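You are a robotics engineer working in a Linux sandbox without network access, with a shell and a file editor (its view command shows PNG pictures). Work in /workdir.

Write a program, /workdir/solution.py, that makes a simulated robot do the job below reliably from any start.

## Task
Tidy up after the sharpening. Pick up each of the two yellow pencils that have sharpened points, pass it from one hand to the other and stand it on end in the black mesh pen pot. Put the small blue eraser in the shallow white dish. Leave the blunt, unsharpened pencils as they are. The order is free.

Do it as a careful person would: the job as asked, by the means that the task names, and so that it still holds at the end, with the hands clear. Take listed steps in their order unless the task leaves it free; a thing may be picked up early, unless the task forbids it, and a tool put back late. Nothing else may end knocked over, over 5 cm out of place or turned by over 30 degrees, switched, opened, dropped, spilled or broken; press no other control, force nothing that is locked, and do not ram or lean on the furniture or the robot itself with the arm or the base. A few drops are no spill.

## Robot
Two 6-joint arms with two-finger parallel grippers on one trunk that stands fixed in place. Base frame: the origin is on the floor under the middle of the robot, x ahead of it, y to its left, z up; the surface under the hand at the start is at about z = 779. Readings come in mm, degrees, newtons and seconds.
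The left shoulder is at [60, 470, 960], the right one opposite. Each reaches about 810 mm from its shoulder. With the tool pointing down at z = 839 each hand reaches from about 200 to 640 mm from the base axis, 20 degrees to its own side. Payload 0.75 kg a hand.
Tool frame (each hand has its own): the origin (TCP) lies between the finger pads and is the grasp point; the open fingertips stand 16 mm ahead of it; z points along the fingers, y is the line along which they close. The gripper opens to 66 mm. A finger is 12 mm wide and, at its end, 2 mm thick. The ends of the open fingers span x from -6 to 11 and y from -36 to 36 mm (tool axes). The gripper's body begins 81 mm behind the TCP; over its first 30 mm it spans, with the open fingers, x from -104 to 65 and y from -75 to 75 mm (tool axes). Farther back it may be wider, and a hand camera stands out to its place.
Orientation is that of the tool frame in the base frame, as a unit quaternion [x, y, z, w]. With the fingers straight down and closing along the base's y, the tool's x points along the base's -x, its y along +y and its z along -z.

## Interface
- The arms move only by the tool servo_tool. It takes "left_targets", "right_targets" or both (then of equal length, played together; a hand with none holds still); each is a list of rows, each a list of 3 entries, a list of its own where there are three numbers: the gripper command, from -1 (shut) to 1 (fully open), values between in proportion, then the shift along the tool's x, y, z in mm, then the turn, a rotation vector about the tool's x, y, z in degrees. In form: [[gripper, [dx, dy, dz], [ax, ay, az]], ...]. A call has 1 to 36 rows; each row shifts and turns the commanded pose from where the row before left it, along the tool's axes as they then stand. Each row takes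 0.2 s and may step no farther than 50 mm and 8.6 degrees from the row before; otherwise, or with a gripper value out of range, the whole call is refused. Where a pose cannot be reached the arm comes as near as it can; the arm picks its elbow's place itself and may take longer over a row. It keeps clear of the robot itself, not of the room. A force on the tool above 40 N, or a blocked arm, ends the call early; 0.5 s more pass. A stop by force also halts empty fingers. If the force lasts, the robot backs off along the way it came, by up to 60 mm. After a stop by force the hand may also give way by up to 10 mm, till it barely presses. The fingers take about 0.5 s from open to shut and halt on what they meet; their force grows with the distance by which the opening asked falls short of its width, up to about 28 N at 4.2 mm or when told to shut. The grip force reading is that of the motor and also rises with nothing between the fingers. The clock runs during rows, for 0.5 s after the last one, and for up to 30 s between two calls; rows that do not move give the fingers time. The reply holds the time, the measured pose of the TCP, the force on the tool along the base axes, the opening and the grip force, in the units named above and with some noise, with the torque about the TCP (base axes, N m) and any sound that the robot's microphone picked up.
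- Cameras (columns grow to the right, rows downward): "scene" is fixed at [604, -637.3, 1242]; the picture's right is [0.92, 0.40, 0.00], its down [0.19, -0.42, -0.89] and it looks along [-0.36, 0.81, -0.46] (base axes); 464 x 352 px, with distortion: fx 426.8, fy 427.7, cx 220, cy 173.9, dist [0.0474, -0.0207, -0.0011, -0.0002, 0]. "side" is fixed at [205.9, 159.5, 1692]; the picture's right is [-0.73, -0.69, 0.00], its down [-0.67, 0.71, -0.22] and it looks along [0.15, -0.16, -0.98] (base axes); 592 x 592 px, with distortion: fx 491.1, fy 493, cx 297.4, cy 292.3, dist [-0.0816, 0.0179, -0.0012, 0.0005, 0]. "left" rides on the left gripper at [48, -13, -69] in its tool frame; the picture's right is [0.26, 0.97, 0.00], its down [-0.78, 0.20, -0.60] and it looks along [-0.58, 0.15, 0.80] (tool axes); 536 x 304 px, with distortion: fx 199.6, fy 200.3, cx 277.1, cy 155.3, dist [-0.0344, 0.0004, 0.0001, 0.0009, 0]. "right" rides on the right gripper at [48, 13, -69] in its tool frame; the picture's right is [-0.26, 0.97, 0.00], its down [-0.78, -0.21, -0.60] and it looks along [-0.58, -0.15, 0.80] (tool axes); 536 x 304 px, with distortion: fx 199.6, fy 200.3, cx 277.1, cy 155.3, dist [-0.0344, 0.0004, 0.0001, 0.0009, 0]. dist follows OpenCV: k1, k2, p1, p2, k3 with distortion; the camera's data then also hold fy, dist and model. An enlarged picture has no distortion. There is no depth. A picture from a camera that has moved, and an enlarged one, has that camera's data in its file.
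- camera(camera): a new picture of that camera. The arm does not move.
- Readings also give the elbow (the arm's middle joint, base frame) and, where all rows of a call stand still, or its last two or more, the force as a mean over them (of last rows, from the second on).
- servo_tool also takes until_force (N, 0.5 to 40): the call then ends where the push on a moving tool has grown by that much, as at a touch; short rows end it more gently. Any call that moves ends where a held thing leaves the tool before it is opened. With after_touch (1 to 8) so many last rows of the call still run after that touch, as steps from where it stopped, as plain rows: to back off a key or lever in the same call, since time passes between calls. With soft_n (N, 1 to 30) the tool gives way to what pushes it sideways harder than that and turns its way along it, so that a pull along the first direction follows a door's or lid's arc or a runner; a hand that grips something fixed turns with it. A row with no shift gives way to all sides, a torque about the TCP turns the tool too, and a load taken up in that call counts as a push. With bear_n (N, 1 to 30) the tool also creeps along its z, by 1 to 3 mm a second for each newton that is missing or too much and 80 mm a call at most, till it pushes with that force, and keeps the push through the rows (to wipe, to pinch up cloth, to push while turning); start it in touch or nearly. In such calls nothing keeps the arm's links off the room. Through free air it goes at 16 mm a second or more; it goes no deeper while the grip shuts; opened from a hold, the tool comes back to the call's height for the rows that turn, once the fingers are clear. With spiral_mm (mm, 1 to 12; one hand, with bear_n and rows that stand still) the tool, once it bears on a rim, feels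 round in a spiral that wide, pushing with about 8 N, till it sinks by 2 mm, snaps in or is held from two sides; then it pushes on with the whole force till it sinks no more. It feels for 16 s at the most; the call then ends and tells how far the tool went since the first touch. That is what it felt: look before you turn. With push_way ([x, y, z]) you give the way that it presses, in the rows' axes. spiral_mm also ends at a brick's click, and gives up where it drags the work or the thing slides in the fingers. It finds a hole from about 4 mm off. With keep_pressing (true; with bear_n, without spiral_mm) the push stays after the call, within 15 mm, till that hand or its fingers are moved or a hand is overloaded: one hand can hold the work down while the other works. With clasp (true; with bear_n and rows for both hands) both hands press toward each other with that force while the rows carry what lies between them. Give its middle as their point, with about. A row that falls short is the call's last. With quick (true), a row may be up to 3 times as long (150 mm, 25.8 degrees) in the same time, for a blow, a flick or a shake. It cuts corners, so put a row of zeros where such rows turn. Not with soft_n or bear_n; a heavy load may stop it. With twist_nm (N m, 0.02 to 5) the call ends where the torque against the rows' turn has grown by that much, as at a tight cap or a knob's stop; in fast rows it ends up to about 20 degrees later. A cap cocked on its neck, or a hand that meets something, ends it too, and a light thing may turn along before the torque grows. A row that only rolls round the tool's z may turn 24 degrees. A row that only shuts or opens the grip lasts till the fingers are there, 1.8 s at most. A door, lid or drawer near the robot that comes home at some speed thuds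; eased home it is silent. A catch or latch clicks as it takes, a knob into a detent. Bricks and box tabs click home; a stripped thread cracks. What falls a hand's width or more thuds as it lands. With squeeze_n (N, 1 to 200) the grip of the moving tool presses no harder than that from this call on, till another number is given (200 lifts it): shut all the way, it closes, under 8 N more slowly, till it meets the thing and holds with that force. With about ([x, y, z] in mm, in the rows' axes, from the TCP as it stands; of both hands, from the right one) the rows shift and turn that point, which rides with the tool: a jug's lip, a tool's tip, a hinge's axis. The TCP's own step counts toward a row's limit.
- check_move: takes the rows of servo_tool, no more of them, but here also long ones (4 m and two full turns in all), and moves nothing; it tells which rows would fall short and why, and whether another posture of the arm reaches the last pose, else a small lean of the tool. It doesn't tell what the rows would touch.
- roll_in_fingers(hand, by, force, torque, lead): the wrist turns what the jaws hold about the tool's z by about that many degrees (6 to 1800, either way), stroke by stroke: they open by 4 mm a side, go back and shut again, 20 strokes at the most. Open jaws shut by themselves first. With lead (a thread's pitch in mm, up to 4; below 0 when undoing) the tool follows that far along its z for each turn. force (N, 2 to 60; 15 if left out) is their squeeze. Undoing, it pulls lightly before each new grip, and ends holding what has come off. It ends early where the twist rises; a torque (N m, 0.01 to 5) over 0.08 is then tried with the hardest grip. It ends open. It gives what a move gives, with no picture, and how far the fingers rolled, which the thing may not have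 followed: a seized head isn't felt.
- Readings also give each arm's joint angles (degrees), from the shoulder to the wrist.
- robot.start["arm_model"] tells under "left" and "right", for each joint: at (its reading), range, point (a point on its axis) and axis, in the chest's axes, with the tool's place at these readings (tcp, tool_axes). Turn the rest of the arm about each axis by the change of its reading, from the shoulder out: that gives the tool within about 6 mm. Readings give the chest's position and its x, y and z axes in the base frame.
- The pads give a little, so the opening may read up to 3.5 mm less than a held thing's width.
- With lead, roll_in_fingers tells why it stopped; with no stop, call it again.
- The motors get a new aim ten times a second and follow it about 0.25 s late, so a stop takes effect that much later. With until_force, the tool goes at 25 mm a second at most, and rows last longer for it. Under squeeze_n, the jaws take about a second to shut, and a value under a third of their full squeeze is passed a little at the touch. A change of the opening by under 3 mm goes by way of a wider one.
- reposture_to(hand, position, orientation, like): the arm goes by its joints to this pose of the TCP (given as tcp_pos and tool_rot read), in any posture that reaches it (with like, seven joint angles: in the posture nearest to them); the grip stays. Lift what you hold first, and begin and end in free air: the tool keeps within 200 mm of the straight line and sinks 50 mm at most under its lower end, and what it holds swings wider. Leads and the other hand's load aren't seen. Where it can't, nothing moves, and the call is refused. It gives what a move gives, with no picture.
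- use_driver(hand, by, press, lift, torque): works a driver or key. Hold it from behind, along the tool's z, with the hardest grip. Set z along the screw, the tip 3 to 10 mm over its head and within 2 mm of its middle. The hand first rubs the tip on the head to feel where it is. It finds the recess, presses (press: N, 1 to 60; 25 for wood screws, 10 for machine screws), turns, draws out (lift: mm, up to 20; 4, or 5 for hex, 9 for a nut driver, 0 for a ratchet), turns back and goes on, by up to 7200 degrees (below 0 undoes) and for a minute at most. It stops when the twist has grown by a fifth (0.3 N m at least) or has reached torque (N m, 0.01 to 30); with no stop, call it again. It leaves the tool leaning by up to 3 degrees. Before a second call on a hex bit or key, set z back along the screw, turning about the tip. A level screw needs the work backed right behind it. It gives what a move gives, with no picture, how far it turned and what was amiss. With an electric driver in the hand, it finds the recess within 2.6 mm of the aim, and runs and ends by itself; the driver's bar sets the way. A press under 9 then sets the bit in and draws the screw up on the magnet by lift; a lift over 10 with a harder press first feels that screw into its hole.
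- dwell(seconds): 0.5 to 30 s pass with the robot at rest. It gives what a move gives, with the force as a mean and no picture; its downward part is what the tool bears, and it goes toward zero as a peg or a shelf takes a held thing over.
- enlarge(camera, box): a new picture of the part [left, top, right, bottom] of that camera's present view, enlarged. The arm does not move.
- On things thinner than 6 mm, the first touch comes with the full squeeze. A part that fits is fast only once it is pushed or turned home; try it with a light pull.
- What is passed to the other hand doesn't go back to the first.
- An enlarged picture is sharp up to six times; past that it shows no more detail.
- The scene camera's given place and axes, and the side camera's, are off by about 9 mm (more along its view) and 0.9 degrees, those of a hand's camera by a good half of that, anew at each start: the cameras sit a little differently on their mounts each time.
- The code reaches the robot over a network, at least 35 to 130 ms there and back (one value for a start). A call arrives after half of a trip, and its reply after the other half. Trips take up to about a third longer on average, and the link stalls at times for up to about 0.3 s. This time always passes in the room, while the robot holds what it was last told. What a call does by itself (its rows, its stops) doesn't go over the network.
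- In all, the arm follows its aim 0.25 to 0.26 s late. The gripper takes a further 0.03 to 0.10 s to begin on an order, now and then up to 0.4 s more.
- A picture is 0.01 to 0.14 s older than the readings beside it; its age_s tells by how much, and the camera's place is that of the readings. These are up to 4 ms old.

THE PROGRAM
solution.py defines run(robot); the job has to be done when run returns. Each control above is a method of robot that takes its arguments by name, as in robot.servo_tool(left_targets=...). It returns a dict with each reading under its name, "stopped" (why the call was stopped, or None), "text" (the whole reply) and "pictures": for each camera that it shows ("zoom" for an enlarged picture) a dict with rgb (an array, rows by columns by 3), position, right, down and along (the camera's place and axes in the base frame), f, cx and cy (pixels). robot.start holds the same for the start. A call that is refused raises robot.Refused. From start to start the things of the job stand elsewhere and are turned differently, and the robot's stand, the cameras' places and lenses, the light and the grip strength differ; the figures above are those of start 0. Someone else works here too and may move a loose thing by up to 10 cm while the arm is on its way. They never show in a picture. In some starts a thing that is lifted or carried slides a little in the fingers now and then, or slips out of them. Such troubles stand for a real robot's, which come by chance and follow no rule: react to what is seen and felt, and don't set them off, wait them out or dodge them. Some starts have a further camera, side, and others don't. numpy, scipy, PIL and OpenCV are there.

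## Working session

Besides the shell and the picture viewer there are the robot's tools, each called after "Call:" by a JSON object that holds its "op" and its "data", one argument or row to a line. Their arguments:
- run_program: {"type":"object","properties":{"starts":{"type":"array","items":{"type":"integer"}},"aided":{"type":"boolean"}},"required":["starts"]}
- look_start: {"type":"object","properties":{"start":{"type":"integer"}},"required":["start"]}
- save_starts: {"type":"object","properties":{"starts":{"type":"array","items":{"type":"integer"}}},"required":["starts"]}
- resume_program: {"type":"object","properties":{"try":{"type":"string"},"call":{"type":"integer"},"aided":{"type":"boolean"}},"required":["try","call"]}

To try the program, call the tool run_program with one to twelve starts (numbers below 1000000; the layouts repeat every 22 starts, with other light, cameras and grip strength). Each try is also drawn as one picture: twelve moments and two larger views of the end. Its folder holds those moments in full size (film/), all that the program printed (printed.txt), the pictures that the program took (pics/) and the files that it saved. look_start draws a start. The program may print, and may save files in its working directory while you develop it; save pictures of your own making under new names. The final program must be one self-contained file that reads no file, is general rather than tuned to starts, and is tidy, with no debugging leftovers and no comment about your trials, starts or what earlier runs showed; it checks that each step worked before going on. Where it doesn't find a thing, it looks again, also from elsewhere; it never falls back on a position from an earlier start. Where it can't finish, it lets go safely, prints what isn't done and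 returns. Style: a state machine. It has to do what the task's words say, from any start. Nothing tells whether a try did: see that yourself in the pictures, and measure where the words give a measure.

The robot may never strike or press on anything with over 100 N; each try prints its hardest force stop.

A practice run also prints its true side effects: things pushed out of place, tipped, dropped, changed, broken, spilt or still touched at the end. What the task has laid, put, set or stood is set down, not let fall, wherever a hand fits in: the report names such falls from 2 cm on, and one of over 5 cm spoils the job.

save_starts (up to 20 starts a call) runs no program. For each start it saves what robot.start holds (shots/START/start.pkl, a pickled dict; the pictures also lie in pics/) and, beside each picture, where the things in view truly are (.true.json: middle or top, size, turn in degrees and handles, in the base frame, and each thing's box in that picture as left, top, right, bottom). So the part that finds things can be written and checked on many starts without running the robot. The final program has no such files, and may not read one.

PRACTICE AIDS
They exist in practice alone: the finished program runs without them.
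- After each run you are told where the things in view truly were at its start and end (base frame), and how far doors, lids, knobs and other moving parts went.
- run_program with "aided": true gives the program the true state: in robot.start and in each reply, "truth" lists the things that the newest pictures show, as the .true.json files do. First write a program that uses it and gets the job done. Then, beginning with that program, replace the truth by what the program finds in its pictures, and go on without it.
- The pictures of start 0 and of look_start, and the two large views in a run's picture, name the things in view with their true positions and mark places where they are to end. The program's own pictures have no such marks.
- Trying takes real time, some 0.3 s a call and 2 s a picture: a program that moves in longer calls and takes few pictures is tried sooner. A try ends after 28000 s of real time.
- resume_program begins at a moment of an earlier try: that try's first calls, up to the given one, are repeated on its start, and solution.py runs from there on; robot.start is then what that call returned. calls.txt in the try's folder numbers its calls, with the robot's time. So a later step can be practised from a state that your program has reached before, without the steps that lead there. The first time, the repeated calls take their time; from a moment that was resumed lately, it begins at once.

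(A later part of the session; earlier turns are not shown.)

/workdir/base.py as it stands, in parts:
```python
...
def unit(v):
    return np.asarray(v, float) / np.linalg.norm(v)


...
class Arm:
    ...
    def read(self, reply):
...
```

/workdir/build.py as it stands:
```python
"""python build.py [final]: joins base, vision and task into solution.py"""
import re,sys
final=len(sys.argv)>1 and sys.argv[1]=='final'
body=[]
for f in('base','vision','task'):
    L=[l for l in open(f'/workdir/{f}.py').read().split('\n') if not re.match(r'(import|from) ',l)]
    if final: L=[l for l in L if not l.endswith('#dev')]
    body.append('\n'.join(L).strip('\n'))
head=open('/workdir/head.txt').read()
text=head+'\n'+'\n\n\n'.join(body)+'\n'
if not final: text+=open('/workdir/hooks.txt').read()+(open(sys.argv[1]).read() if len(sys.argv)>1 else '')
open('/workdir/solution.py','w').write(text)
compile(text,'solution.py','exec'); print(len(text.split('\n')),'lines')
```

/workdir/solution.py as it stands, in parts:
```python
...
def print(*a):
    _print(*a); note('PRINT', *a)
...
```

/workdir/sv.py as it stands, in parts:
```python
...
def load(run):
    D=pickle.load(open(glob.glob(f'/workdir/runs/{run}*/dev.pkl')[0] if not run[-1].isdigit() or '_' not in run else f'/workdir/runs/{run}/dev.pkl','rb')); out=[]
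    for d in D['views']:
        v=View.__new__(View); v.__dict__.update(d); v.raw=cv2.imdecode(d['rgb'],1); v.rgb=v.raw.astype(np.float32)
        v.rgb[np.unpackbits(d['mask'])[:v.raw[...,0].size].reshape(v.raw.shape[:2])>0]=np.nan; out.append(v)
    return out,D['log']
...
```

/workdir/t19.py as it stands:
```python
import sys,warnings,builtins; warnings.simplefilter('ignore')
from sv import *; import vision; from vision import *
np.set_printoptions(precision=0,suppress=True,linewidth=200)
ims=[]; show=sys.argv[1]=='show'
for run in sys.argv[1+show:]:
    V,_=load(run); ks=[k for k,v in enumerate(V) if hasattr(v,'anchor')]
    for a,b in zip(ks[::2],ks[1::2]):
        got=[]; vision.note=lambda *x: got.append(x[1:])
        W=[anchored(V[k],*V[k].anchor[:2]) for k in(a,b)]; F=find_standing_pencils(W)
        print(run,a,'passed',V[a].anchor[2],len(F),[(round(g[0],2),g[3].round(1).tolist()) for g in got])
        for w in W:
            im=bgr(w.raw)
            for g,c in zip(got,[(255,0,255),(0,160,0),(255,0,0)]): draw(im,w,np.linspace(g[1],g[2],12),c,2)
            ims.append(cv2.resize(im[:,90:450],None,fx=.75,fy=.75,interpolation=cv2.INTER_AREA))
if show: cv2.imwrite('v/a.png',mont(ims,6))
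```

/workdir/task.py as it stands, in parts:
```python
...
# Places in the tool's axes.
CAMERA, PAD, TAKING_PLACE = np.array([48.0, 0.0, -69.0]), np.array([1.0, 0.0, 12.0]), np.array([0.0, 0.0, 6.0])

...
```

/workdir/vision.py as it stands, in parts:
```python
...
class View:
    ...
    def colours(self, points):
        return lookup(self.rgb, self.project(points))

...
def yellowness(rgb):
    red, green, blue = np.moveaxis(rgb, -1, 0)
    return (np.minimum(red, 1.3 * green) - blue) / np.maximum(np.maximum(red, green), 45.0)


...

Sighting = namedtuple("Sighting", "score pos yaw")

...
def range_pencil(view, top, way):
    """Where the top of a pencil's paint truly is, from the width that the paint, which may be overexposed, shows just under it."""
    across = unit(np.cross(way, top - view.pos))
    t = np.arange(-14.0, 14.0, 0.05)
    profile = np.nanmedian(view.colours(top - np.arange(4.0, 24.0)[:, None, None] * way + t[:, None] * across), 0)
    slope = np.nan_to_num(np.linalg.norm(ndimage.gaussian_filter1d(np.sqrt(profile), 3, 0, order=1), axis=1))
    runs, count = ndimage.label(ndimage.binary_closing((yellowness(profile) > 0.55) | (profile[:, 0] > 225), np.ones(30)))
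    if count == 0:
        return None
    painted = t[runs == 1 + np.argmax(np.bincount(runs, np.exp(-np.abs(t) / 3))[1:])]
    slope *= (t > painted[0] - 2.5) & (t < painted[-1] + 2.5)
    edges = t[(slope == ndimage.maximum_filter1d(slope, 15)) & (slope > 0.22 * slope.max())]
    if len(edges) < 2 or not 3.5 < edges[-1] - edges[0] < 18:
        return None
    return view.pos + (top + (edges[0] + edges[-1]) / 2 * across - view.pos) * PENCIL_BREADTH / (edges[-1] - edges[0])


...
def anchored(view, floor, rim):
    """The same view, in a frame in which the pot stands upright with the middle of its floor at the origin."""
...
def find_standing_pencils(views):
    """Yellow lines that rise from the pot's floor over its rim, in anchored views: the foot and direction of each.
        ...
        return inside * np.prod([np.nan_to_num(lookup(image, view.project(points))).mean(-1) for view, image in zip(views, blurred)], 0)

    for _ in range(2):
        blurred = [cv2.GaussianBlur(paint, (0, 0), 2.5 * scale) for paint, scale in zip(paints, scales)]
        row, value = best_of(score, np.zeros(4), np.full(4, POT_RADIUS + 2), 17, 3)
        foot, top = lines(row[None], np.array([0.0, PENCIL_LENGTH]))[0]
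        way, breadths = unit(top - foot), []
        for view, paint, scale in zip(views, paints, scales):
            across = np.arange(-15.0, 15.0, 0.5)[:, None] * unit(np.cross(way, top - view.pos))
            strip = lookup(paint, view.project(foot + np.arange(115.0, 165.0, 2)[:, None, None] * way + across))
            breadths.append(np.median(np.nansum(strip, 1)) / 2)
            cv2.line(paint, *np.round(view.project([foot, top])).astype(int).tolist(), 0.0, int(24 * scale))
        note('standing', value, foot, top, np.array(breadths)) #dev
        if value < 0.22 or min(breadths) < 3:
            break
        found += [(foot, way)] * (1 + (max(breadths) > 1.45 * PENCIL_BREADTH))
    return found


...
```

View /workdir/v/a.png

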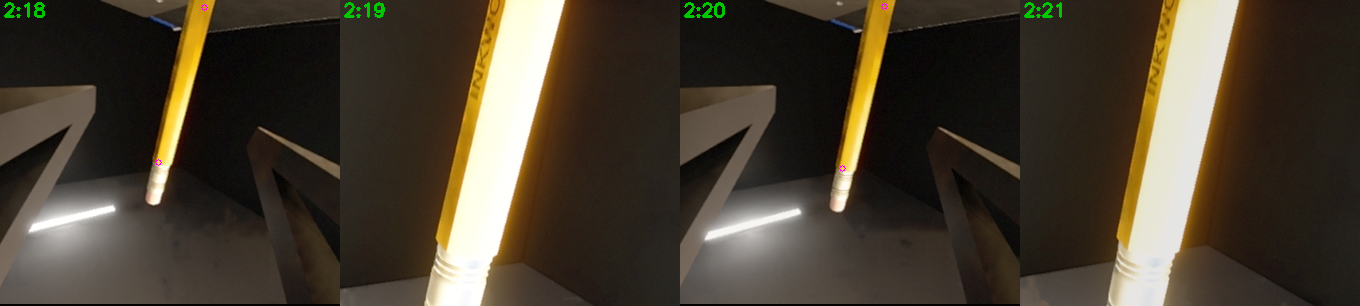

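```bash
cd /workdir && python - <<'E'
import warnings; warnings.simplefilter('ignore')
from sv import *; from vision import *
np.set_printoptions(precision=2,suppress=True,linewidth=250)
V,_=load('011_start2'); view=V[21]; top,way=view.trace[:2]
across = unit(np.cross(way, top - view.pos))
t = np.arange(-14.0, 14.0, 0.05)
profile = np.nanmedian(view.colours(top - np.arange(4.0, 24.0)[:, None, None] * way + t[:, None] * across), 0)
slope = np.nan_to_num(np.linalg.norm(ndimage.gaussian_filter1d(np.sqrt(profile), 3, 0, order=1), axis=1))
print(t[::16]); print(profile[::16].T.round()); print(yellowness(profile)[::16]); print(ndimage.maximum_filter1d(slope,16)[::16])
V,_=load('011_start13'); import vision; got=[]; vision.note=lambda *x: got.append(x[1:])
W=[anchored(V[k],*V[k].anchor[:2]) for k in(27,28)]; find_standing_pencils(W); foot,top=got[0][1:3]; way=unit(top-foot); view=W[1]
across = np.arange(-15.0, 15.0, 1.5)[:, None] * unit(np.cross(way, top - view.pos))
for l in (120,135,150,160):
    c=view.colours(foot+l*way+across); print(c[:,0].round().astype(int),(100*yellowness(c)).astype(int))
E
```

```text
[-14.  -13.2 -12.4 -11.6 -10.8 -10.   -9.2  -8.4  -7.6  -6.8  -6.   -5.2  -4.4  -3.6  -2.8  -2.   -1.2  -0.4   0.4   1.2   2.    2.8   3.6   4.4   5.2   6.    6.8   7.6   8.4   9.2  10.   10.8  11.6  12.4  13.2]
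[[ 20.  19.  19.  19.  19.  19.  19.  19.  20.  21.  23.  26.  29.  35. 136. 144. 223. 222. 222. 222. 222. 221. 221. 220.  82.  54.  42.  35.  29.  24.  20.  18.  17.  16.  16.]
 [ 16.  16.  15.  15.  15.  14.  14.  14.  14.  13.  14.  15.  16.  17.  86.  91. 217. 220. 220. 221. 220. 220. 220. 213.  42.  25.  18.  16.  14.  12.  11.  10.  10.  10.  11.]
 [ 12.  11.  10.  10.   9.   8.   8.   7.   7.   7.   6.   6.   6.   6.   3.   4. 170. 190. 195. 197. 205. 214. 215. 200.   3.   3.   4.   4.   5.   5.   6.   6.   5.   6.   6.]]
[0.17 0.18 0.2  0.2  0.22 0.22 0.22 0.24 0.24 0.24 0.26 0.28 0.31 0.37 0.8  0.79 0.23 0.14 0.12 0.11 0.08 0.03 0.03 0.09 0.63 0.54 0.43 0.36 0.3  0.24 0.18 0.17 0.17 0.16 0.17]
[0.   0.01 0.01 0.01 0.01 0.02 0.01 0.01 0.01 0.01 0.02 0.02 0.03 0.8  0.88 1.21 1.35 0.04 0.01 0.02 0.02 0.02 0.01 1.58 0.99 0.14 0.08 0.05 0.05 0.04 0.03 0.01 0.02 0.01 0.01]Traceback (most recent call last):
  File "<stdin>", line 11, in <module>
AttributeError: 'View' object has no attribute 'anchor'
```

```bash
cd /workdir && sed -i 's/(profile\[:, 0\] > 225)/(profile[:, 0] > 180)/' vision.py && python - <<'E'
import warnings; warnings.simplefilter('ignore')
from sv import *; from vision import *
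np.set_printoptions(precision=2,suppress=True,linewidth=250)
import vision
for run,ks in (('011_start13',(27,29)),('011_start3',(23,25))):
  V,_=load(run);  got=[]; vision.note=lambda *x: got.append(x[1:])
  W=[anchored(V[k],*V[k].anchor[:2]) for k in ks]; find_standing_pencils(W); foot,top=got[0][1:3]; way=unit(top-foot); view=W[1]
  across = np.arange(-15.0, 15.0, 1.5)[:, None] * unit(np.cross(way, top - view.pos))
  for l in (120,135,150,160):
    c=view.colours(foot+l*way+across); print(c[:,0].round().astype(int),(100*yellowness(c)).astype(int))
E
```

```text
[173  67  73 136 194 124 202 149 120 122 137 205 204 178 172 202 191 125 118  46] [23 52 42 31 20 33 19 34 62 79 80 64 57 32 27 24 26 40 39 55]
[205 205 205 204 204 205 203 209 142 135 141 208 204 199 186 179 192 197 198 192] [16 16 16 16 16 17 17 19 61 78 80 60 55 31 33 35 30 27 27 30]
[100 102 102 107 107 110 116 125 147 140 148 208 209 175 170 170 176 178 178 180] [53 52 53 53 53 52 53 54 62 78 79 57 57 54 50 51 51 50 51 52]
[182 181 180 178 174 164 153 150 145 142 146 209 200  59  90 160 113  38  32  32] [52 53 51 51 50 50 49 51 65 80 78 55 54 68 45 24 24 37 33 32]
[114 154 106 107 223 241 220 234 205 172 192 255 254 254  96 220 129  73  69  65] [37 34 46 47 13 16 24 16 38 78 82 55 48 21 48 17 27 51 44 43]
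[255 255 255 254 255 255 255 255 224 199 202 255 255 255 255 254 255 255 255 255] [ 9  9 10 10 11 10 10 10 32 76 81 52 46 20 10 10 10 10 11 12]
[255 255 255 254 255 255 255 255 236 205 208 255 255 255 255 255 254 254 254 251] [10 10 11 11 11 11 11 11 33 77 81 51 42 22 11 11 12 13 16 22]
[255 254 255 255 254 254 255 255 253 197 204 254 255 254 255 254 255 249 236 235] [12 12 11 11 11 11 11 11 19 76 79 49 41 27 15 16 19 25 29 30]
```

```bash
cd /workdir && python - <<'E'
s=open('vision.py').read()
old=s[s.index("            across = np.arange(-15.0, 15.0, 0.5)[:, None] * unit(np.cross(way, top - view.pos))"):s.index("            cv2.line(paint,")]
new='''            across = np.arange(-20.0, 20.0, 0.25)[:, None] * unit(np.cross(way, top - view.pos))
            strip = view.colours(foot + np.arange(70.0, 165.0)[:, None, None] * way + across)
            profile = np.percentile(np.nan_to_num(yellowness(strip)), 35, 0)
            ground, peak = np.percentile(profile, [20, 100])
            breadths.append(np.sum(ndimage.binary_closing(profile > ground + max(0.35 * (peak - ground), 0.12), np.ones(14))) / 4)
'''
open('vision.py','w').write(s.replace(old,new))
E
python t19.py 011_start2 011_start3 011_start4 011_start6 011_start13 011_start17
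```

```text
011_start2 32 passed 1 1 [(0.71, [7.5, 7.2]), (0.08, [5.0, 4.8])]
011_start2 49 passed 2 2 [(0.84, [11.2, 15.5]), (0.08, [3.8, 12.8])]
011_start3 23 passed 1 1 [(0.72, [7.5, 6.8]), (0.05, [10.8, 16.8])]
011_start3 40 passed 2 2 [(0.9, [9.5, 13.8]), (0.06, [13.0, 18.2])]
011_start4 22 passed 1 1 [(0.73, [7.5, 7.5]), (0.04, [0.0, 3.8])]
011_start4 42 passed 2 2 [(0.89, [10.2, 13.2]), (0.03, [7.8, 12.0])]
011_start6 29 passed 1 1 [(0.7, [8.0, 7.5]), (0.03, [0.0, 0.8])]
011_start6 48 passed 2 2 [(0.91, [10.0, 13.2]), (0.04, [0.0, 16.8])]
011_start13 27 passed 1 1 [(0.8, [7.2, 7.5]), (0.04, [0.0, 3.5])]
011_start13 48 passed 2 2 [(0.9, [8.2, 13.0]), (0.04, [0.0, 0.5])]
011_start17 25 passed 1 1 [(0.79, [8.2, 7.8]), (0.04, [0.2, 8.0])]
011_start17 42 passed 2 2 [(0.87, [12.0, 10.0]), (0.03, [14.0, 0.0])]
```

```bash
cd /workdir && sed -i 's/max(breadths) > 1.45 \* PENCIL_BREADTH/max(breadths) > 1.35 * PENCIL_BREADTH/' vision.py && sed -i 's/np.array(\[0.0, 0.0, 6.0\])/np.array([0.0, 0.0, 7.0])/' task.py && python build.py
```

```text
1455 lines
```

Call:
{"op": "run_program", "data": {
  "starts": [2,15,5,7,8,9]
}}

```text
start 2: the program ran to its end; ended at 385 s after 242 calls; force stops 2, the hardest at 40 N; side effects: none; picture: runs/012_start2/film.png
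truly, at the start (base frame, mm): sharpened pencil middle [510.0, -30.0, 789.0], turned 180.0 degrees; pen pot top [496.0, 141.0, 764.0], turned 162.0 degrees; sharpened pencil middle [509.0, -105.0, 789.0], turned -174.0 degrees; small block eraser middle [526.0, -203.0, 789.0], turned 133.0 degrees; eraser dish middle [341.0, 180.0, 770.0], turned 13.0 degrees; electric pencil sharpener middle [373.0, 341.0, 840.0], turned -96.0 degrees; small block eraser middle [364.0, 170.0, 768.0], turned 16.0 degrees; small barrel plug middle [364.0, 287.0, 781.0], turned -6.0 degrees; small block eraser middle [318.0, 190.0, 768.0], turned 7.0 degrees; small block eraser middle [325.0, 161.0, 768.0], turned 25.0 degrees; pen pot middle [496.0, 141.0, 809.0], turned 162.0 degrees; extension cord middle [434.0, 331.0, 710.0]; steel ruler middle [353.0, -121.0, 780.0], turned -90.0 degrees; sharpener lead middle [448.0, 422.0, 771.0]; sticky note middle [550.0, -152.0, 785.0], turned -84.0 degrees; square work board middle [561.0, -151.0, 782.0], turned -89.0 degrees
truly, at the end (base frame, mm): sharpened pencil middle [516.0, 136.0, 842.0], turned 152.0 degrees; pen pot top [496.0, 141.0, 764.0], turned 162.0 degrees; sharpened pencil middle [510.0, 127.0, 842.0], turned 149.0 degrees; small block eraser middle [360.0, 194.0, 768.0], turned 16.0 degrees; eraser dish middle [343.0, 179.0, 770.0], turned 12.0 degrees; shavings bin middle [360.0, 353.0, 859.0], turned -96.0 degrees; electric pencil sharpener middle [373.0, 341.0, 840.0], turned -96.0 degrees; small barrel plug middle [364.0, 287.0, 781.0], turned -6.0 degrees; small block eraser middle [320.0, 188.0, 768.0], turned 6.0 degrees; small block eraser middle [326.0, 160.0, 768.0], turned 24.0 degrees; small block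 eraser middle [366.0, 167.0, 768.0], turned 15.0 degrees; steel ruler middle [353.0, -121.0, 780.0], turned -90.0 degrees; pen pot middle [496.0, 141.0, 809.0], turned 162.0 degrees; sharpener lead middle [448.0, 422.0, 771.0]; extension cord middle [434.0, 331.0, 710.0]; sticky note middle [550.0, -152.0, 785.0], turned -84.0 degrees
LAY_DOWN: the right arm was stopped: stopped in row 4 (right hand): the force on the tool passed its limit at 40 N (the readings are from after the stop); the commanded pose is now the measured one
RECOVER: the right arm was stopped: stopped in row 4 (right hand): the force on the tool passed its limit at 40 N (the readings are from after the stop); the commanded pose is now the measured one

start 15: the program ran to its end; ended at 354 s after 220 calls; force stops 0; side effects: none; picture: runs/012_start15/film.png
truly, at the start (base frame, mm): sharpened pencil middle [510.0, -30.0, 789.0], turned 180.0 degrees; pen pot top [512.0, 98.0, 764.0], turned -107.0 degrees; sharpened pencil middle [509.0, -105.0, 789.0], turned -174.0 degrees; small block eraser middle [563.0, -258.0, 789.0], turned -63.0 degrees; eraser dish middle [377.0, 159.0, 770.0], turned -10.0 degrees; steel ruler middle [353.0, -121.0, 780.0], turned -90.0 degrees; small block eraser middle [355.0, 148.0, 768.0], turned 2.0 degrees; sticky note middle [550.0, -152.0, 785.0], turned -84.0 degrees; small block eraser middle [394.0, 141.0, 768.0], turned -7.0 degrees; small block eraser middle [360.0, 177.0, 768.0], turned -16.0 degrees; square work board middle [562.0, -151.0, 782.0], turned -89.0 degrees; pen pot middle [512.0, 98.0, 809.0], turned -107.0 degrees; electric pencil sharpener middle [373.0, 341.0, 840.0], turned -96.0 degrees; small barrel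 plug middle [364.0, 287.0, 781.0], turned -6.0 degrees; shavings bin middle [360.0, 353.0, 859.0], turned -96.0 degrees; extension cord middle [434.0, 331.0, 710.0]
truly, at the end (base frame, mm): sharpened pencil middle [525.0, 83.0, 842.0], turned 141.0 degrees; pen pot top [512.0, 98.0, 764.0], turned -107.0 degrees; sharpened pencil middle [531.0, 93.0, 842.0], turned 144.0 degrees; small block eraser middle [407.0, 171.0, 768.0], turned -10.0 degrees; eraser dish middle [380.0, 160.0, 770.0], turned -10.0 degrees; electric pencil sharpener middle [373.0, 341.0, 840.0], turned -96.0 degrees; small barrel plug middle [364.0, 287.0, 781.0], turned -6.0 degrees; small block eraser middle [363.0, 178.0, 768.0], turned -16.0 degrees; small block eraser middle [357.0, 149.0, 768.0], turned 2.0 degrees; steel ruler middle [353.0, -121.0, 780.0], turned -90.0 degrees; small block eraser middle [397.0, 141.0, 768.0], turned -8.0 degrees; sharpener lead middle [448.0, 422.0, 771.0]; pen pot middle [512.0, 98.0, 809.0], turned -107.0 degrees; extension cord middle [434.0, 331.0, 710.0]; sticky note middle [551.0, -152.0, 785.0], turned -84.0 degrees; square work board middle [562.0, -151.0, 782.0], turned -89.0 degrees

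start 5: the program ran to its end; ended at 354 s after 232 calls; force stops 0; side effects: none; picture: runs/012_start5/film.png
truly, at the start (base frame, mm): sharpened pencil middle [460.0, -30.0, 789.0], turned -180.0 degrees; pen pot top [598.0, 128.0, 764.0], turned -74.0 degrees; sharpened pencil middle [459.0, -105.0, 789.0], turned -174.0 degrees; small block eraser middle [538.0, -208.0, 789.0], turned 83.0 degrees; eraser dish middle [267.0, 171.0, 770.0], turned 94.0 degrees; steel ruler middle [303.0, -121.0, 780.0], turned -90.0 degrees; small block eraser middle [283.0, 152.0, 768.0], turned 106.0 degrees; small block eraser middle [280.0, 192.0, 768.0], turned 97.0 degrees; small block eraser middle [254.0, 150.0, 768.0], turned 88.0 degrees; electric pencil sharpener middle [323.0, 341.0, 840.0], turned -96.0 degrees; small barrel plug middle [314.0, 287.0, 781.0], turned -6.0 degrees; sticky note middle [500.0, -152.0, 785.0], turned -84.0 degrees; square work board middle [512.0, -151.0, 782.0], turned -89.0 degrees; pen pot middle [598.0, 128.0, 809.0], turned -74.0 degrees; extension cord middle [384.0, 331.0, 710.0]; sharpener lead middle [398.0, 422.0, 771.0]
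truly, at the end (base frame, mm): sharpened pencil middle [612.0, 112.0, 842.0], turned 147.0 degrees; pen pot top [598.0, 128.0, 764.0], turned -74.0 degrees; sharpened pencil middle [617.0, 122.0, 842.0], turned 148.0 degrees; small block eraser middle [256.0, 189.0, 768.0], turned 91.0 degrees; eraser dish middle [270.0, 169.0, 770.0], turned 94.0 degrees; shavings bin middle [310.0, 353.0, 859.0], turned -96.0 degrees; electric pencil sharpener middle [323.0, 341.0, 840.0], turned -96.0 degrees; small barrel plug middle [314.0, 287.0, 781.0], turned -6.0 degrees; small block eraser middle [284.0, 190.0, 768.0], turned 97.0 degrees; small block eraser middle [285.0, 150.0, 768.0], turned 106.0 degrees; small block eraser middle [257.0, 148.0, 768.0], turned 88.0 degrees; steel ruler middle [303.0, -121.0, 780.0], turned -90.0 degrees; sharpener lead middle [398.0, 422.0, 771.0]; extension cord middle [384.0, 331.0, 710.0]; sticky note middle [500.0, -152.0, 785.0], turned -84.0 degrees; square work board middle [512.0, -151.0, 782.0], turned -89.0 degrees
truly, parts that move: clamp lever turns from -3 (shut) to 75 (open) degrees: -0.5 at the start, -0.5 to -0.5 on the way, -0.5 at the end

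start 7: the program ran to its end; ended at 353 s after 237 calls; force stops 0; side effects: none; picture: runs/012_start7/film.png
truly, at the start (base frame, mm): sharpened pencil middle [460.0, -80.0, 789.0], turned 180.0 degrees; pen pot top [519.0, 107.0, 764.0], turned -144.0 degrees; sharpened pencil middle [459.0, -155.0, 789.0], turned -174.0 degrees; small block eraser middle [490.0, -291.0, 789.0], turned -113.0 degrees; eraser dish middle [360.0, 108.0, 770.0], turned -174.0 degrees; steel ruler middle [303.0, -171.0, 780.0], turned -90.0 degrees; sticky note middle [500.0, -202.0, 785.0], turned -84.0 degrees; electric pencil sharpener middle [323.0, 291.0, 840.0], turned -96.0 degrees; small block eraser middle [339.0, 120.0, 768.0], turned -171.0 degrees; shavings bin middle [310.0, 303.0, 859.0], turned -96.0 degrees; small block eraser middle [378.0, 125.0, 768.0], turned -162.0 degrees; square work board middle [511.0, -201.0, 782.0], turned -89.0 degrees; small block eraser middle [382.0, 96.0, 768.0], turned -180.0 degrees; small barrel plug middle [314.0, 237.0, 781.0], turned -6.0 degrees; pen pot middle [519.0, 107.0, 809.0], turned -144.0 degrees; extension cord middle [384.0, 281.0, 710.0]
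truly, at the end (base frame, mm): sharpened pencil middle [529.0, 89.0, 842.0], turned 136.0 degrees; pen pot top [519.0, 107.0, 764.0], turned -144.0 degrees; sharpened pencil middle [538.0, 100.0, 842.0], turned 143.0 degrees; small block eraser middle [343.0, 92.0, 768.0], turned 5.0 degrees; eraser dish middle [362.0, 106.0, 770.0], turned -173.0 degrees; shavings bin middle [310.0, 303.0, 859.0], turned -96.0 degrees; electric pencil sharpener middle [323.0, 291.0, 840.0], turned -96.0 degrees; small barrel plug middle [314.0, 237.0, 781.0], turned -6.0 degrees; steel ruler middle [303.0, -171.0, 780.0], turned -90.0 degrees; small block eraser middle [340.0, 118.0, 768.0], turned -171.0 degrees; small block eraser middle [380.0, 123.0, 768.0], turned -161.0 degrees; sharpener lead middle [398.0, 372.0, 771.0]; small block eraser middle [383.0, 94.0, 768.0], turned -179.0 degrees; extension cord middle [384.0, 281.0, 710.0]; sticky note middle [502.0, -202.0, 785.0], turned -84.0 degrees; square work board middle [513.0, -201.0, 782.0], turned -89.0 degrees

start 8: the program ran to its end; ended at 373 s after 249 calls; force stops 0; side effects: none; picture: runs/012_start8/film.png
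truly, at the start (base frame, mm): sharpened pencil middle [460.0, -30.0, 789.0], turned 180.0 degrees; pen pot top [464.0, 76.0, 764.0], turned 41.0 degrees; sharpened pencil middle [459.0, -105.0, 789.0], turned -174.0 degrees; small block eraser middle [449.0, -205.0, 789.0], turned 115.0 degrees; eraser dish middle [273.0, 108.0, 770.0], turned 2.0 degrees; small block eraser middle [294.0, 94.0, 768.0], turned 5.0 degrees; pen pot middle [464.0, 76.0, 809.0], turned 41.0 degrees; small block eraser middle [252.0, 122.0, 768.0], turned -4.0 degrees; small block eraser middle [254.0, 93.0, 768.0], turned 14.0 degrees; steel ruler middle [303.0, -121.0, 780.0], turned -90.0 degrees; electric pencil sharpener middle [323.0, 341.0, 840.0], turned -96.0 degrees; sticky note middle [500.0, -152.0, 785.0], turned -84.0 degrees; small barrel plug middle [314.0, 287.0, 781.0], turned -6.0 degrees; square work board middle [511.0, -151.0, 782.0], turned -89.0 degrees; extension cord middle [384.0, 331.0, 710.0]; sharpener lead middle [398.0, 422.0, 771.0]
truly, at the end (base frame, mm): sharpened pencil middle [479.0, 63.0, 842.0], turned 144.0 degrees; pen pot top [464.0, 76.0, 764.0], turned 41.0 degrees; sharpened pencil middle [484.0, 70.0, 842.0], turned 144.0 degrees; small block eraser middle [295.0, 120.0, 768.0], turned 1.0 degrees; eraser dish middle [274.0, 107.0, 770.0], turned 2.0 degrees; electric pencil sharpener middle [323.0, 341.0, 840.0], turned -96.0 degrees; small barrel plug middle [314.0, 287.0, 781.0], turned -6.0 degrees; steel ruler middle [303.0, -121.0, 780.0], turned -90.0 degrees; small block eraser middle [254.0, 121.0, 768.0], turned -4.0 degrees; small block eraser middle [255.0, 92.0, 768.0], turned 14.0 degrees; small block eraser middle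 [294.0, 91.0, 768.0], turned 3.0 degrees; pen pot middle [464.0, 76.0, 809.0], turned 41.0 degrees; sharpener lead middle [398.0, 422.0, 771.0]; sticky note middle [501.0, -152.0, 785.0], turned -84.0 degrees; extension cord middle [384.0, 331.0, 710.0]; square work board middle [513.0, -151.0, 782.0], turned -89.0 degrees

start 9: the program ran to its end; ended at 828 s after 610 calls; force stops 0; side effects: none; picture: runs/012_start9/film.png
truly, at the start (base frame, mm): sharpened pencil middle [460.0, -30.0, 789.0], turned 180.0 degrees; pen pot top [443.0, 161.0, 764.0], turned -84.0 degrees; sharpened pencil middle [459.0, -105.0, 789.0], turned -174.0 degrees; small block eraser middle [498.0, -247.0, 789.0], turned 35.0 degrees; eraser dish middle [256.0, 145.0, 770.0], turned -158.0 degrees; pen pot middle [443.0, 161.0, 809.0], turned -84.0 degrees; small block eraser middle [280.0, 139.0, 768.0], turned -164.0 degrees; steel ruler middle [303.0, -121.0, 780.0], turned -90.0 degrees; small block eraser middle [269.0, 166.0, 768.0], turned -146.0 degrees; sharpener rotor middle [323.0, 341.0, 874.0], turned to -0.0 degrees (shut 0.0, open 360.0); small block eraser middle [232.0, 151.0, 768.0], turned -155.0 degrees; sticky note middle [500.0, -152.0, 785.0], turned -84.0 degrees; square work board middle [511.0, -151.0, 782.0], turned -89.0 degrees; electric pencil sharpener middle [323.0, 341.0, 840.0], turned -96.0 degrees; small barrel plug middle [314.0, 287.0, 781.0], turned -6.0 degrees; shavings bin middle [310.0, 353.0, 859.0], turned -96.0 degrees
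truly, at the end (base frame, mm): sharpened pencil middle [462.0, 153.0, 842.0], turned 145.0 degrees; pen pot top [443.0, 161.0, 764.0], turned -84.0 degrees; sharpened pencil middle [455.0, 144.0, 842.0], turned 145.0 degrees; small block eraser middle [422.0, -53.0, 789.0], turned 125.0 degrees; eraser dish middle [256.0, 145.0, 770.0], turned -158.0 degrees; sharpener rotor middle [323.0, 341.0, 874.0], turned to -0.0 degrees (shut 0.0, open 360.0); shavings bin middle [310.0, 353.0, 859.0], turned -96.0 degrees; electric pencil sharpener middle [323.0, 341.0, 840.0], turned -96.0 degrees; small block eraser middle [269.0, 166.0, 768.0], turned -146.0 degrees; small block eraser middle [232.0, 151.0, 768.0], turned -155.0 degrees; small block eraser middle [280.0, 139.0, 768.0], turned -164.0 degrees; pen pot middle [443.0, 161.0, 809.0], turned -84.0 degrees; steel ruler middle [303.0, -121.0, 780.0], turned -90.0 degrees; sharpener lead middle [398.0, 422.0, 771.0]; extension cord middle [384.0, 331.0, 710.0]; sticky note middle [515.0, -172.0, 785.0], turned -83.0 degrees
truly, parts that move: sharpener rotor turns from 0 (shut) to 360 (open) degrees: -0 at the start, -0 to -0 on the way, -0 at the end
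PICK_ERASER: the fingers did not come down round the thing
PICK_ERASER: the fingers did not come down round the thing
PICK_ERASER: the fingers did not come down round the thing
PICK_ERASER: the fingers did not come down round the thing
PICK_ERASER: the fingers did not come down round the thing
PICK_ERASER: the fingers did not come down round the thing
PICK_ERASER: the fingers did not come down round the thing
PICK_ERASER: the fingers did not come down round the thing
Not done: the blue eraser is not seen in the dish.
```

```bash
cd /workdir; awk '/== LAY_DOWN/{f=1} f' runs/012_start9/notes.txt | cut -c1-170 | sed 's/Sighting//; s/score=//' | head -32; echo; awk '/== PICK_ERASER/{f=1} f' runs/012_start2/notes.txt | cut -c1-170 | sed 's/Sighting//; s/score=//' | head -24; cat td.py
```

```text
[c171 v49 253s] == LAY_DOWN
[c172 v49 256s] grip pose (2.0, ([405.34, -35.66, 790.87]), -55.68239950551369, 17)
[c172 v49 256s] grip pose (2.426797662147655, ([405.34, -35.66, 790.87]), 124.3176004944863, 3)
[c183 v49 274s] touch [-2.6 -1.4 -4.3 -3.3 -3.  -0.1  0.1] 10.6
[c188 v49 284s] == CHOOSE
[c188 v49 284s] == PICK_ERASER
[c190 v50 288s] inspect blue eraser left [405.34 -35.66 790.87] (0.7721368968486786, pos=([409.87, -34.36, 790.87]), yaw=123.6900749206543) True
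[c190 v50 288s] grip pose (4.034866685216749, ([409.87, -34.36, 790.87]), 303.6900749206543, 17)
[c208 v52 310s] touch [ 0.1  0.  -0.1] 12.3
[c210 v53 311s] straddle [419.97 -39.68 794.29] [12.89 -5.68  0.96]
[c219 v53 323s] touch [-5.7  0.   0. ] 16.0
[c221 v54 324s] straddle [418.22 -41.17 797.29] [15.12 -3.82  0.74]
[c230 v54 336s] touch [-1.8  0.4 -0.2] 11.8
[c232 v55 337s] straddle [413.04 -37.62 793.66] [ 5.1  -1.13 -0.21]
[c237 v55 344s] PRINT PICK_ERASER: the fingers did not come down round the thing
[c237 v55 344s] == RECOVER
[c241 v55 352s] == CHOOSE
[c241 v55 352s] == PICK_ERASER
[c243 v56 356s] inspect blue eraser left [409.87 -34.36 790.87] (0.7805478572845459, pos=([411.43, -36.72, 790.87]), yaw=123.69019317626953) True
[c243 v56 356s] grip pose (4.034642967218603, ([411.43, -36.72, 790.87]), 303.69019317626953, 17)
[c261 v58 378s] touch [ 0.  -0.4  0.3] 12.0
[c263 v59 379s] straddle [422.43 -50.62 798.78] [24.39 -2.38  1.24]
[c272 v59 391s] touch [-2.2  0.1 -0.3] 9.5
[c274 v60 392s] straddle [416.18 -40.56 794.7 ] [ 8.94 -2.22  0.24]
[c283 v60 404s] touch [-10.9   0.1   0.1] 14.8
[c285 v61 405s] straddle [416.1  -40.58 793.66] [ 5.67 -2.11 -0.25]
[c290 v61 412s] PRINT PICK_ERASER: the fingers did not come down round the thing
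[c290 v61 412s] == RECOVER
[c294 v61 421s] == CHOOSE
[c294 v61 421s] == PICK_ERASER
[c296 v62 424s] inspect blue eraser left [411.43 -36.72 790.87] (0.775456577539444, pos=([412.93, -39.78, 790.87]), yaw=125.5376968383789) True
[c296 v62 424s] grip pose (4.028511560996454, ([412.93, -39.78, 790.87]), 305.5376968383789, 17)

[c137 v41 215s] == PICK_ERASER
[c139 v43 215s] leads [(0.84, [530.0, -215.0]), (0.76, [539.0, -215.0])]
[c141 v44 220s] inspect blue eraser right [ 529.88 -215.38  789.5 ] (0.7176302373409271, pos=([ 528.67, -218.51,  789.5 ]), yaw=135.0) True
[c141 v44 220s] grip pose (2.4407735029410635, ([ 528.67, -218.51,  789.5 ]), 315.0, 3)
[c155 v46 239s] touch [-2.5 -0.8 -2.9 -2.6 -3.  -0.7 -0.1] 13.7
[c157 v47 240s] straddle [ 527.58 -203.79  788.45] [-1.19  0.15  1.36]
[c158 v47 242s] grasp right 15.8 [-0.52  0.39 11.99] [-1.    0.02  0.05]
[c159 v47 244s] == LAY_DOWN
[c159 v47 244s] grip pose (4.0, ([452.9 , -28.07, 791.98]), -51.73917598937729, 24)
[c159 v47 244s] grip pose (11.163088772689642, ([452.9 , -28.07, 791.98]), 128.2608240106227, 17)
[c174 v47 269s] touch [-5.6 -4.4 -0.1 -1.3 -2.9 -3.  -3.5 -0.1  0. ] 10.2
[c179 v47 277s] EVENT stopped in row 4 (right hand): the force on the tool passed its limit at 40 N (the readings are from after the stop); the commanded pose is now the 
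[c179 v47 277s] PRINT LAY_DOWN: the right arm was stopped: stopped in row 4 (right hand): the force on the tool passed its limit at 40 N (the readings are from after the 
[c179 v47 277s] == RECOVER
[c181 v47 279s] EVENT stopped in row 4 (right hand): the force on the tool passed its limit at 40 N (the readings are from after the stop); the commanded pose is now the 
[c181 v47 279s] PRINT RECOVER: the right arm was stopped: stopped in row 4 (right hand): the force on the tool passed its limit at 40 N (the readings are from after the s
[c181 v47 279s] == RECOVER
[c183 v47 285s] == CHOOSE
[c183 v47 285s] == PICK_ERASER
[c185 v48 288s] inspect blue eraser left [452.9  -28.07 791.98] (0.7203654944896698, pos=([460.15, -27.51, 791.98]), yaw=120.96382522583008) True
[c185 v48 288s] grip pose (6.261303534923801, ([460.15, -27.51, 791.98]), 300.9638252258301, 24)
[c202 v50 309s] touch [-2.8 -2.  -5.  -1.5 -1.3 -2.3 -0.1 -0.1] 9.7
[c204 v51 311s] straddle [461.05 -23.94 790.89] [ 1.89 -5.11  0.71]
[c212 v51 321s] touch [-3.4 -2.7 -3.1  0.  -0.2] 10.0
import sys,pickle,glob,numpy as np
from scipy.spatial.transform import Rotation as Ro
from base import *
np.set_printoptions(precision=1,suppress=True,linewidth=200)
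def replay(run):
    D=pickle.load(open(f'/workdir/runs/{run}/dev.pkl','rb')); s=int(run.split('start')[1])
    st=D.get('start') or pickle.load(open(f'/workdir/shots/{s}/start.pkl','rb'))
    C={h:[np.array(st[h+'_tcp_pos'],float),Ro.from_quat(st[h+'_tool_rot']).as_matrix()] for h in('left','right')}
    ch={h:Chain(st,h) for h in C}; out=[]
    for i,(n,kw,r) in enumerate(D['log']):
        if n!='servo_tool': continue
        h='left' if 'left_targets' in kw else 'right'
        for g,d,a in kw[h+'_targets']:
            C[h][0]=C[h][0]+C[h][1]@d; C[h][1]=C[h][1]@turn(a)
        p=np.array(r[h+'_tcp_pos']); R=Ro.from_quat(r[h+'_tool_rot']).as_matrix()
        if r['stopped']: C[h]=[p,R]
        qc=ch[h].solve(*C[h],0.0); q=ch[h].solve(p,R,0.0)
        out.append(dict(i=i+1,h=h,n=len(kw[h+'_targets']),cmd=C[h][0].copy(),p=p,q=q,qc=qc,F=np.array(r.get(h+'_mean force',r[h+'_wrist_force'])),gap=r[h+'_finger_gap'],r=r,R=R))
    return out
if __name__=='__main__':
    O=replay(sys.argv[1])
    for a,b in eval(sys.argv[2]):
        for o in O:
            if a<=o['i']<=b: print(o['i'],o['h'][0],o['n'],'p',o['p'],'p-cmd',o['p']-o['cmd'],'F',o['F'],'q',np.array2string(o['q'][[1,2,4]],precision=2) if o['q'] is not None else None,'lag',np.array2string((o['qc']-o['q'])[[1,2,4]],precision=2) if o['qc'] is not None and o['q'] is not None else None,o['gap'])
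        print()
```

```bash
cd /workdir && python td.py 012_start9 "[(190,222)]" | cut -c1-150; python td.py 012_start2 "[(160,183)]" | cut -c1-150
```

```text
191 l 8 p [417.2 -36.8 850. ] p-cmd [ -0.3  -1.3 -16.4] F [-9.4 13.4  2. ] q [48.68 55.71 56.67] lag [-1.14 -1.08  2.35] 43.3
192 l 3 p [412.4 -31.4 843.2] p-cmd [  2.7   0.3 -37.6] F [ 14.7 -21.2  -3.7] q [48.75 56.52 57.65] lag [-3.67 -0.18  2.52] 43.3
193 l 3 p [413.4 -34.1 857.8] p-cmd [  0.2   3.9 -41.7] F [  7.8 -11.   -4.8] q [47.32 56.68 57.41] lag [-3.14 -1.77  2.76] 43.3
194 l 3 p [413.6 -36.1 860.2] p-cmd [  0.3   0.4 -22.7] F [-11.7  16.6  -2.8] q [47.26 56.43 57.26] lag [-1.42 -1.72  2.92] 43.3
196 l 6 p [411.  -35.6 816.5] p-cmd [  2.7  -3.1 -11.9] F [ 4.5 -5.4  5.5] q [50.8  58.08 53.17] lag [-1.49  0.37  1.76] 43.3
197 l 3 p [410.3 -33.7 820.5] p-cmd [ -1.7  -1.8 -39.5] F [ 12.5 -19.1  -5.8] q [50.14 58.51 53.6 ] lag [-4.04  0.15  2.48] 43.3
198 l 3 p [414.9 -35.1 831.1] p-cmd [ -2.6   2.8 -45.3] F [-1.3  1.1 -8.3] q [49.47 57.9  53.84] lag [-3.97 -0.81  2.24] 43.3
199 l 3 p [412.  -32.7 829.3] p-cmd [  1.8   2.5 -39.2] F [ 17.3 -23.9  -4. ] q [49.09 58.89 53.74] lag [-3.72 -0.32  2.34] 43.3
201 l 4 p [411.8 -32.1 804.5] p-cmd [  0.   -1.3 -16.1] F [-14.   19.1   4.2] q [51.61 58.81 52.14] lag [-1.57 -0.22  1.89] 43.7
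202 l 4 p [414.6 -39.7 826.2] p-cmd [  0.1   2.7 -43.4] F [-1.6  3.4 -8.5] q [50.48 57.01 53.36] lag [-4.23  0.05  1.83] 43.4
203 l 3 p [413.5 -35.3 825.6] p-cmd [ -0.9  -0.7 -37.7] F [ 15.8 -23.8  -4. ] q [49.9  58.13 53.39] lag [-3.96  0.45  1.79] 43.4
204 l 3 p [413.  -34.1 823.7] p-cmd [  2.5  -2.1 -20.1] F [ 5.3 -8.2  1.2] q [49.85 58.58 53.15] lag [-2.25  0.29  2.03] 43.4
205 l 3 p [412.4 -32.6 804.4] p-cmd [  2.7  -1.9 -11.8] F [-5.   6.4  5.7] q [51.79 58.49 52.28] lag [-1.5   0.47  1.38] 43.4
206 l 3 p [413.  -33.9 804.5] p-cmd [ 3.3 -3.2 -8.7] F [ 1.7 -2.3  8.8] q [51.76 58.63 51.65] lag [-1.23  0.45  1.63] 43.4
207 l 3 p [413.2 -34.1 804.5] p-cmd [ 3.5 -3.4 -5.7] F [-11.5  16.9  10.9] q [51.83 58.5  51.72] lag [-1.04  0.69  1.2 ] 43.4
208 l 3 p [413.5 -34.5 804.4] p-cmd [ 3.8 -3.8 -2.8] F [-13.6  19.5  13.5] q [51.85 58.51 51.53] lag [-0.8   0.79  1.03] 43.4
209 l 3 p [417.6 -37.8 806.1] p-cmd [  1.1   0.6 -20.3] F [-9.8 14.   3.1] q [51.87 58.46 50.05] lag [-2.04 -0.03  1.65] 43.4
211 l 5 p [416.9 -37.  825.4] p-cmd [ -1.1   3.6 -44.6] F [ 3.2 -4.5 -7.6] q [49.95 58.33 52.06] lag [-3.82 -1.01  2.66] 43.4
212 l 4 p [410.9 -34.7 819.8] p-cmd [  1.    2.9 -38.8] F [ 17.2 -23.7  -4.8] q [49.35 60.55 50.73] lag [-3.59 -0.53  2.55] 43.4
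213 l 3 p [412.  -33.4 818. ] p-cmd [  2.4  -0.4 -16.2] F [-14.3  19.7   0.7] q [50.04 59.36 52.18] lag [-1.48 -0.47  2.26] 43.4
214 l 3 p [410.9 -33.2 817.9] p-cmd [  2.7   1.8 -38.8] F [  8.6 -11.3  -5.3] q [50.04 59.33 52.46] lag [-4.11  0.49  1.97] 43.4
215 l 3 p [409.8 -33.7 819.1] p-cmd [  2.4   1.  -39.3] F [ 11.9 -17.3  -5.8] q [49.82 59.53 52.39] lag [-4.21  0.57  2.05] 43.4
216 l 3 p [410.2 -34.7 810.1] p-cmd [  4.5  -2.5 -13.7] F [ 2.  -3.1  4.5] q [50.66 59.78 51.04] lag [-1.8   0.57  1.87] 43.4
217 l 3 p [410.3 -34.3 804.4] p-cmd [ 6.  -4.1 -6. ] F [-7.2 10.9 10.1] q [51.3  59.6  50.88] lag [-1.21  0.87  1.66] 43.4
218 l 3 p [410.5 -34.8 804.4] p-cmd [ 6.2 -4.6 -3. ] F [-10.8  15.4  12.9] q [51.4  59.43 50.91] lag [-1.05  1.14  1.27] 43.4
219 l 3 p [410.4 -35.2 804.4] p-cmd [ 6.1 -5.1 -0. ] F [-13.5  20.6  15.4] q [51.41 59.41 50.84] lag [-0.8   1.26  0.98] 43.4
220 l 3 p [415.7 -39.4 809. ] p-cmd [  2.6  -0.1 -18.1] F [-13.5  18.6   2.7] q [51.56 58.52 50.14] lag [-2.25  0.86  0.87] 43.7
222 l 5 p [415.7 -38.7 828.5] p-cmd [  0.6   3.6 -44. ] F [-0.7  2.5 -8.2] q [49.73 58.18 52.22] lag [-4.21 -0.09  1.81] 43.7

160 r 35 p [454.7 -31.7 855.6] p-cmd [ 2.6 -2.5  2. ] F [-15.2 -13.9   0.3] q [57.58 36.97 84.85] lag [ 0.15  0.18 -0.26] 15.8
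161 r 3 p [454.7 -31.2 855.8] p-cmd [ -3.3  -2.1 -24.3] F [11.8 10.3 -4.9] q [57.43 37.24 84.53] lag [-2.63  0.61 -0.47] 15.8
162 r 3 p [454.3 -31.6 858. ] p-cmd [ -4.2  -2.  -25.5] F [-1.3 -0.3 -8.7] q [57.37 36.95 85.05] lag [-2.72  0.52 -0.54] 15.8
163 r 6 p [458.7 -31.9 823.6] p-cmd [3.7 1.1 8.1] F [5.8 5.6 5.6] q [59.43 39.52 80.13] lag [-0.11  1.84 -1.15] 15.7
164 r 3 p [456.2 -31.4 822.9] p-cmd [ -0.6  -5.2 -21.5] F [27.7 24.2 -3.9] q [58.63 41.23 78.99] lag [-2.24  0.38 -0.2 ] 15.7
165 r 3 p [455.3 -31.2 821.4] p-cmd [ 2.2 -1.7  2.5] F [-11.5 -11.1   1. ] q [58.62 41.55 78.75] lag [ 0.33 -0.11 -0.  ] 15.7
166 r 3 p [454.  -31.5 815.8] p-cmd [ 1.6 -1.3  3.9] F [-9.  -9.   3.6] q [59.24 41.42 78.79] lag [ 0.3   0.19 -0.41] 15.7
167 r 3 p [453.8 -31.9 811.4] p-cmd [ 1.4 -1.7  2.5] F [-17.9 -17.6   2.5] q [59.77 41.2  78.78] lag [-0.02  0.58 -0.76] 15.7
168 r 3 p [454.2 -30.7 811.3] p-cmd [ 1.8 -0.5  5.4] F [-5.5 -6.1  4.2] q [59.71 41.35 78.31] lag [ 0.26  0.59 -0.65] 15.7
169 r 3 p [455.4 -30.2 810. ] p-cmd [3.  0.  7.1] F [5.  3.9 5.1] q [59.8  41.44 77.8 ] lag [ 0.4   0.65 -0.49] 15.7
170 r 3 p [455.3 -29.8 807.1] p-cmd [2.9 0.4 7.2] F [6.1 5.3 5.6] q [60.08 41.44 77.52] lag [ 0.34  0.78 -0.55] 15.7
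171 r 3 p [455.4 -30.1 804.1] p-cmd [3.1 0.2 7.2] F [5.7 5.  5.3] q [60.26 41.67 77.14] lag [ 0.39  0.67 -0.5 ] 15.7
172 r 3 p [455.5 -29.9 800.6] p-cmd [3.2 0.4 6.7] F [5.7 4.8 6.2] q [60.41 42.05 76.47] lag [ 0.48  0.4  -0.17] 15.7
173 r 3 p [455.5 -29.5 800.5] p-cmd [3.2 0.8 9.6] F [ 0.3 -0.7  8.2] q [60.57 41.76 76.64] lag [ 0.56  0.79 -0.66] 15.7
174 r 3 p [455.7 -29.  800.5] p-cmd [ 3.4  1.3 12.6] F [-4.7 -5.5 10.1] q [60.48 41.97 76.3 ] lag [ 0.91  0.66 -0.65] 15.7
175 r 3 p [455.3 -29.1 800.5] p-cmd [ -2.3  -1.8 -10.6] F [24.4 22.6 -0.5] q [60.3  42.36 76.08] lag [-0.98 -0.13  0.06] 15.7
176 r 2 p [455.1 -30.6 798.6] p-cmd [ -2.5  -3.3 -12.5] F [22.4 20.6 -2.4] q [60.17 42.92 75.77] lag [-0.85 -0.7   0.37] 25.0
177 r 7 p [454.7 -31.2 853.4] p-cmd [ -4.4  -4.4 -24.7] F [-3.  -3.  -8.8] q [57.04 38.46 83.41] lag [-2.13 -0.51 -0.24] 25.0
178 r 6 p [457.  -30.2 897.6] p-cmd [ -0.8  -2.3 -11.3] F [-12.5 -12.2  -6.6] q [56.37 31.28 90.19] lag [-0.8  -0.55  0.08] 66.2
179 r 20 p [454.5 -30.8 907.2] p-cmd [0. 0. 0.] F [-25.7 -23.9  -6. ] q [54.7  32.59 90.06] lag [0. 0. 0.] 66.2
180 r 2 p [454.7 -30.6 906. ] p-cmd [ 0.2  0.2 -1.2] F [-26.6 -23.9  -4.9] q [55.1  32.05 90.36] lag [-0.4   0.54 -0.3 ] 66.2
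181 r 20 p [454.1 -31.7 915.6] p-cmd [0. 0. 0.] F [-14.4 -13.4  -1.2] q [52.91 34.44 89.11] lag [0. 0. 0.] 66.2
182 r 2 p [454.1 -31.7 915.5] p-cmd [ 0.   0.  -0.1] F [-13.1 -13.   -0.8] q [52.91 34.46 89.09] lag [ 0.   -0.02  0.02] 66.2
183 r 19 p [ 270.5 -241.9 1046.6] p-cmd [ 2.4 -0.8 -4.7] F [9.9 8.8 6.3] q [-24.93 120.59  59.37] lag [-0.68 -0.19  0.22] 66.2
```

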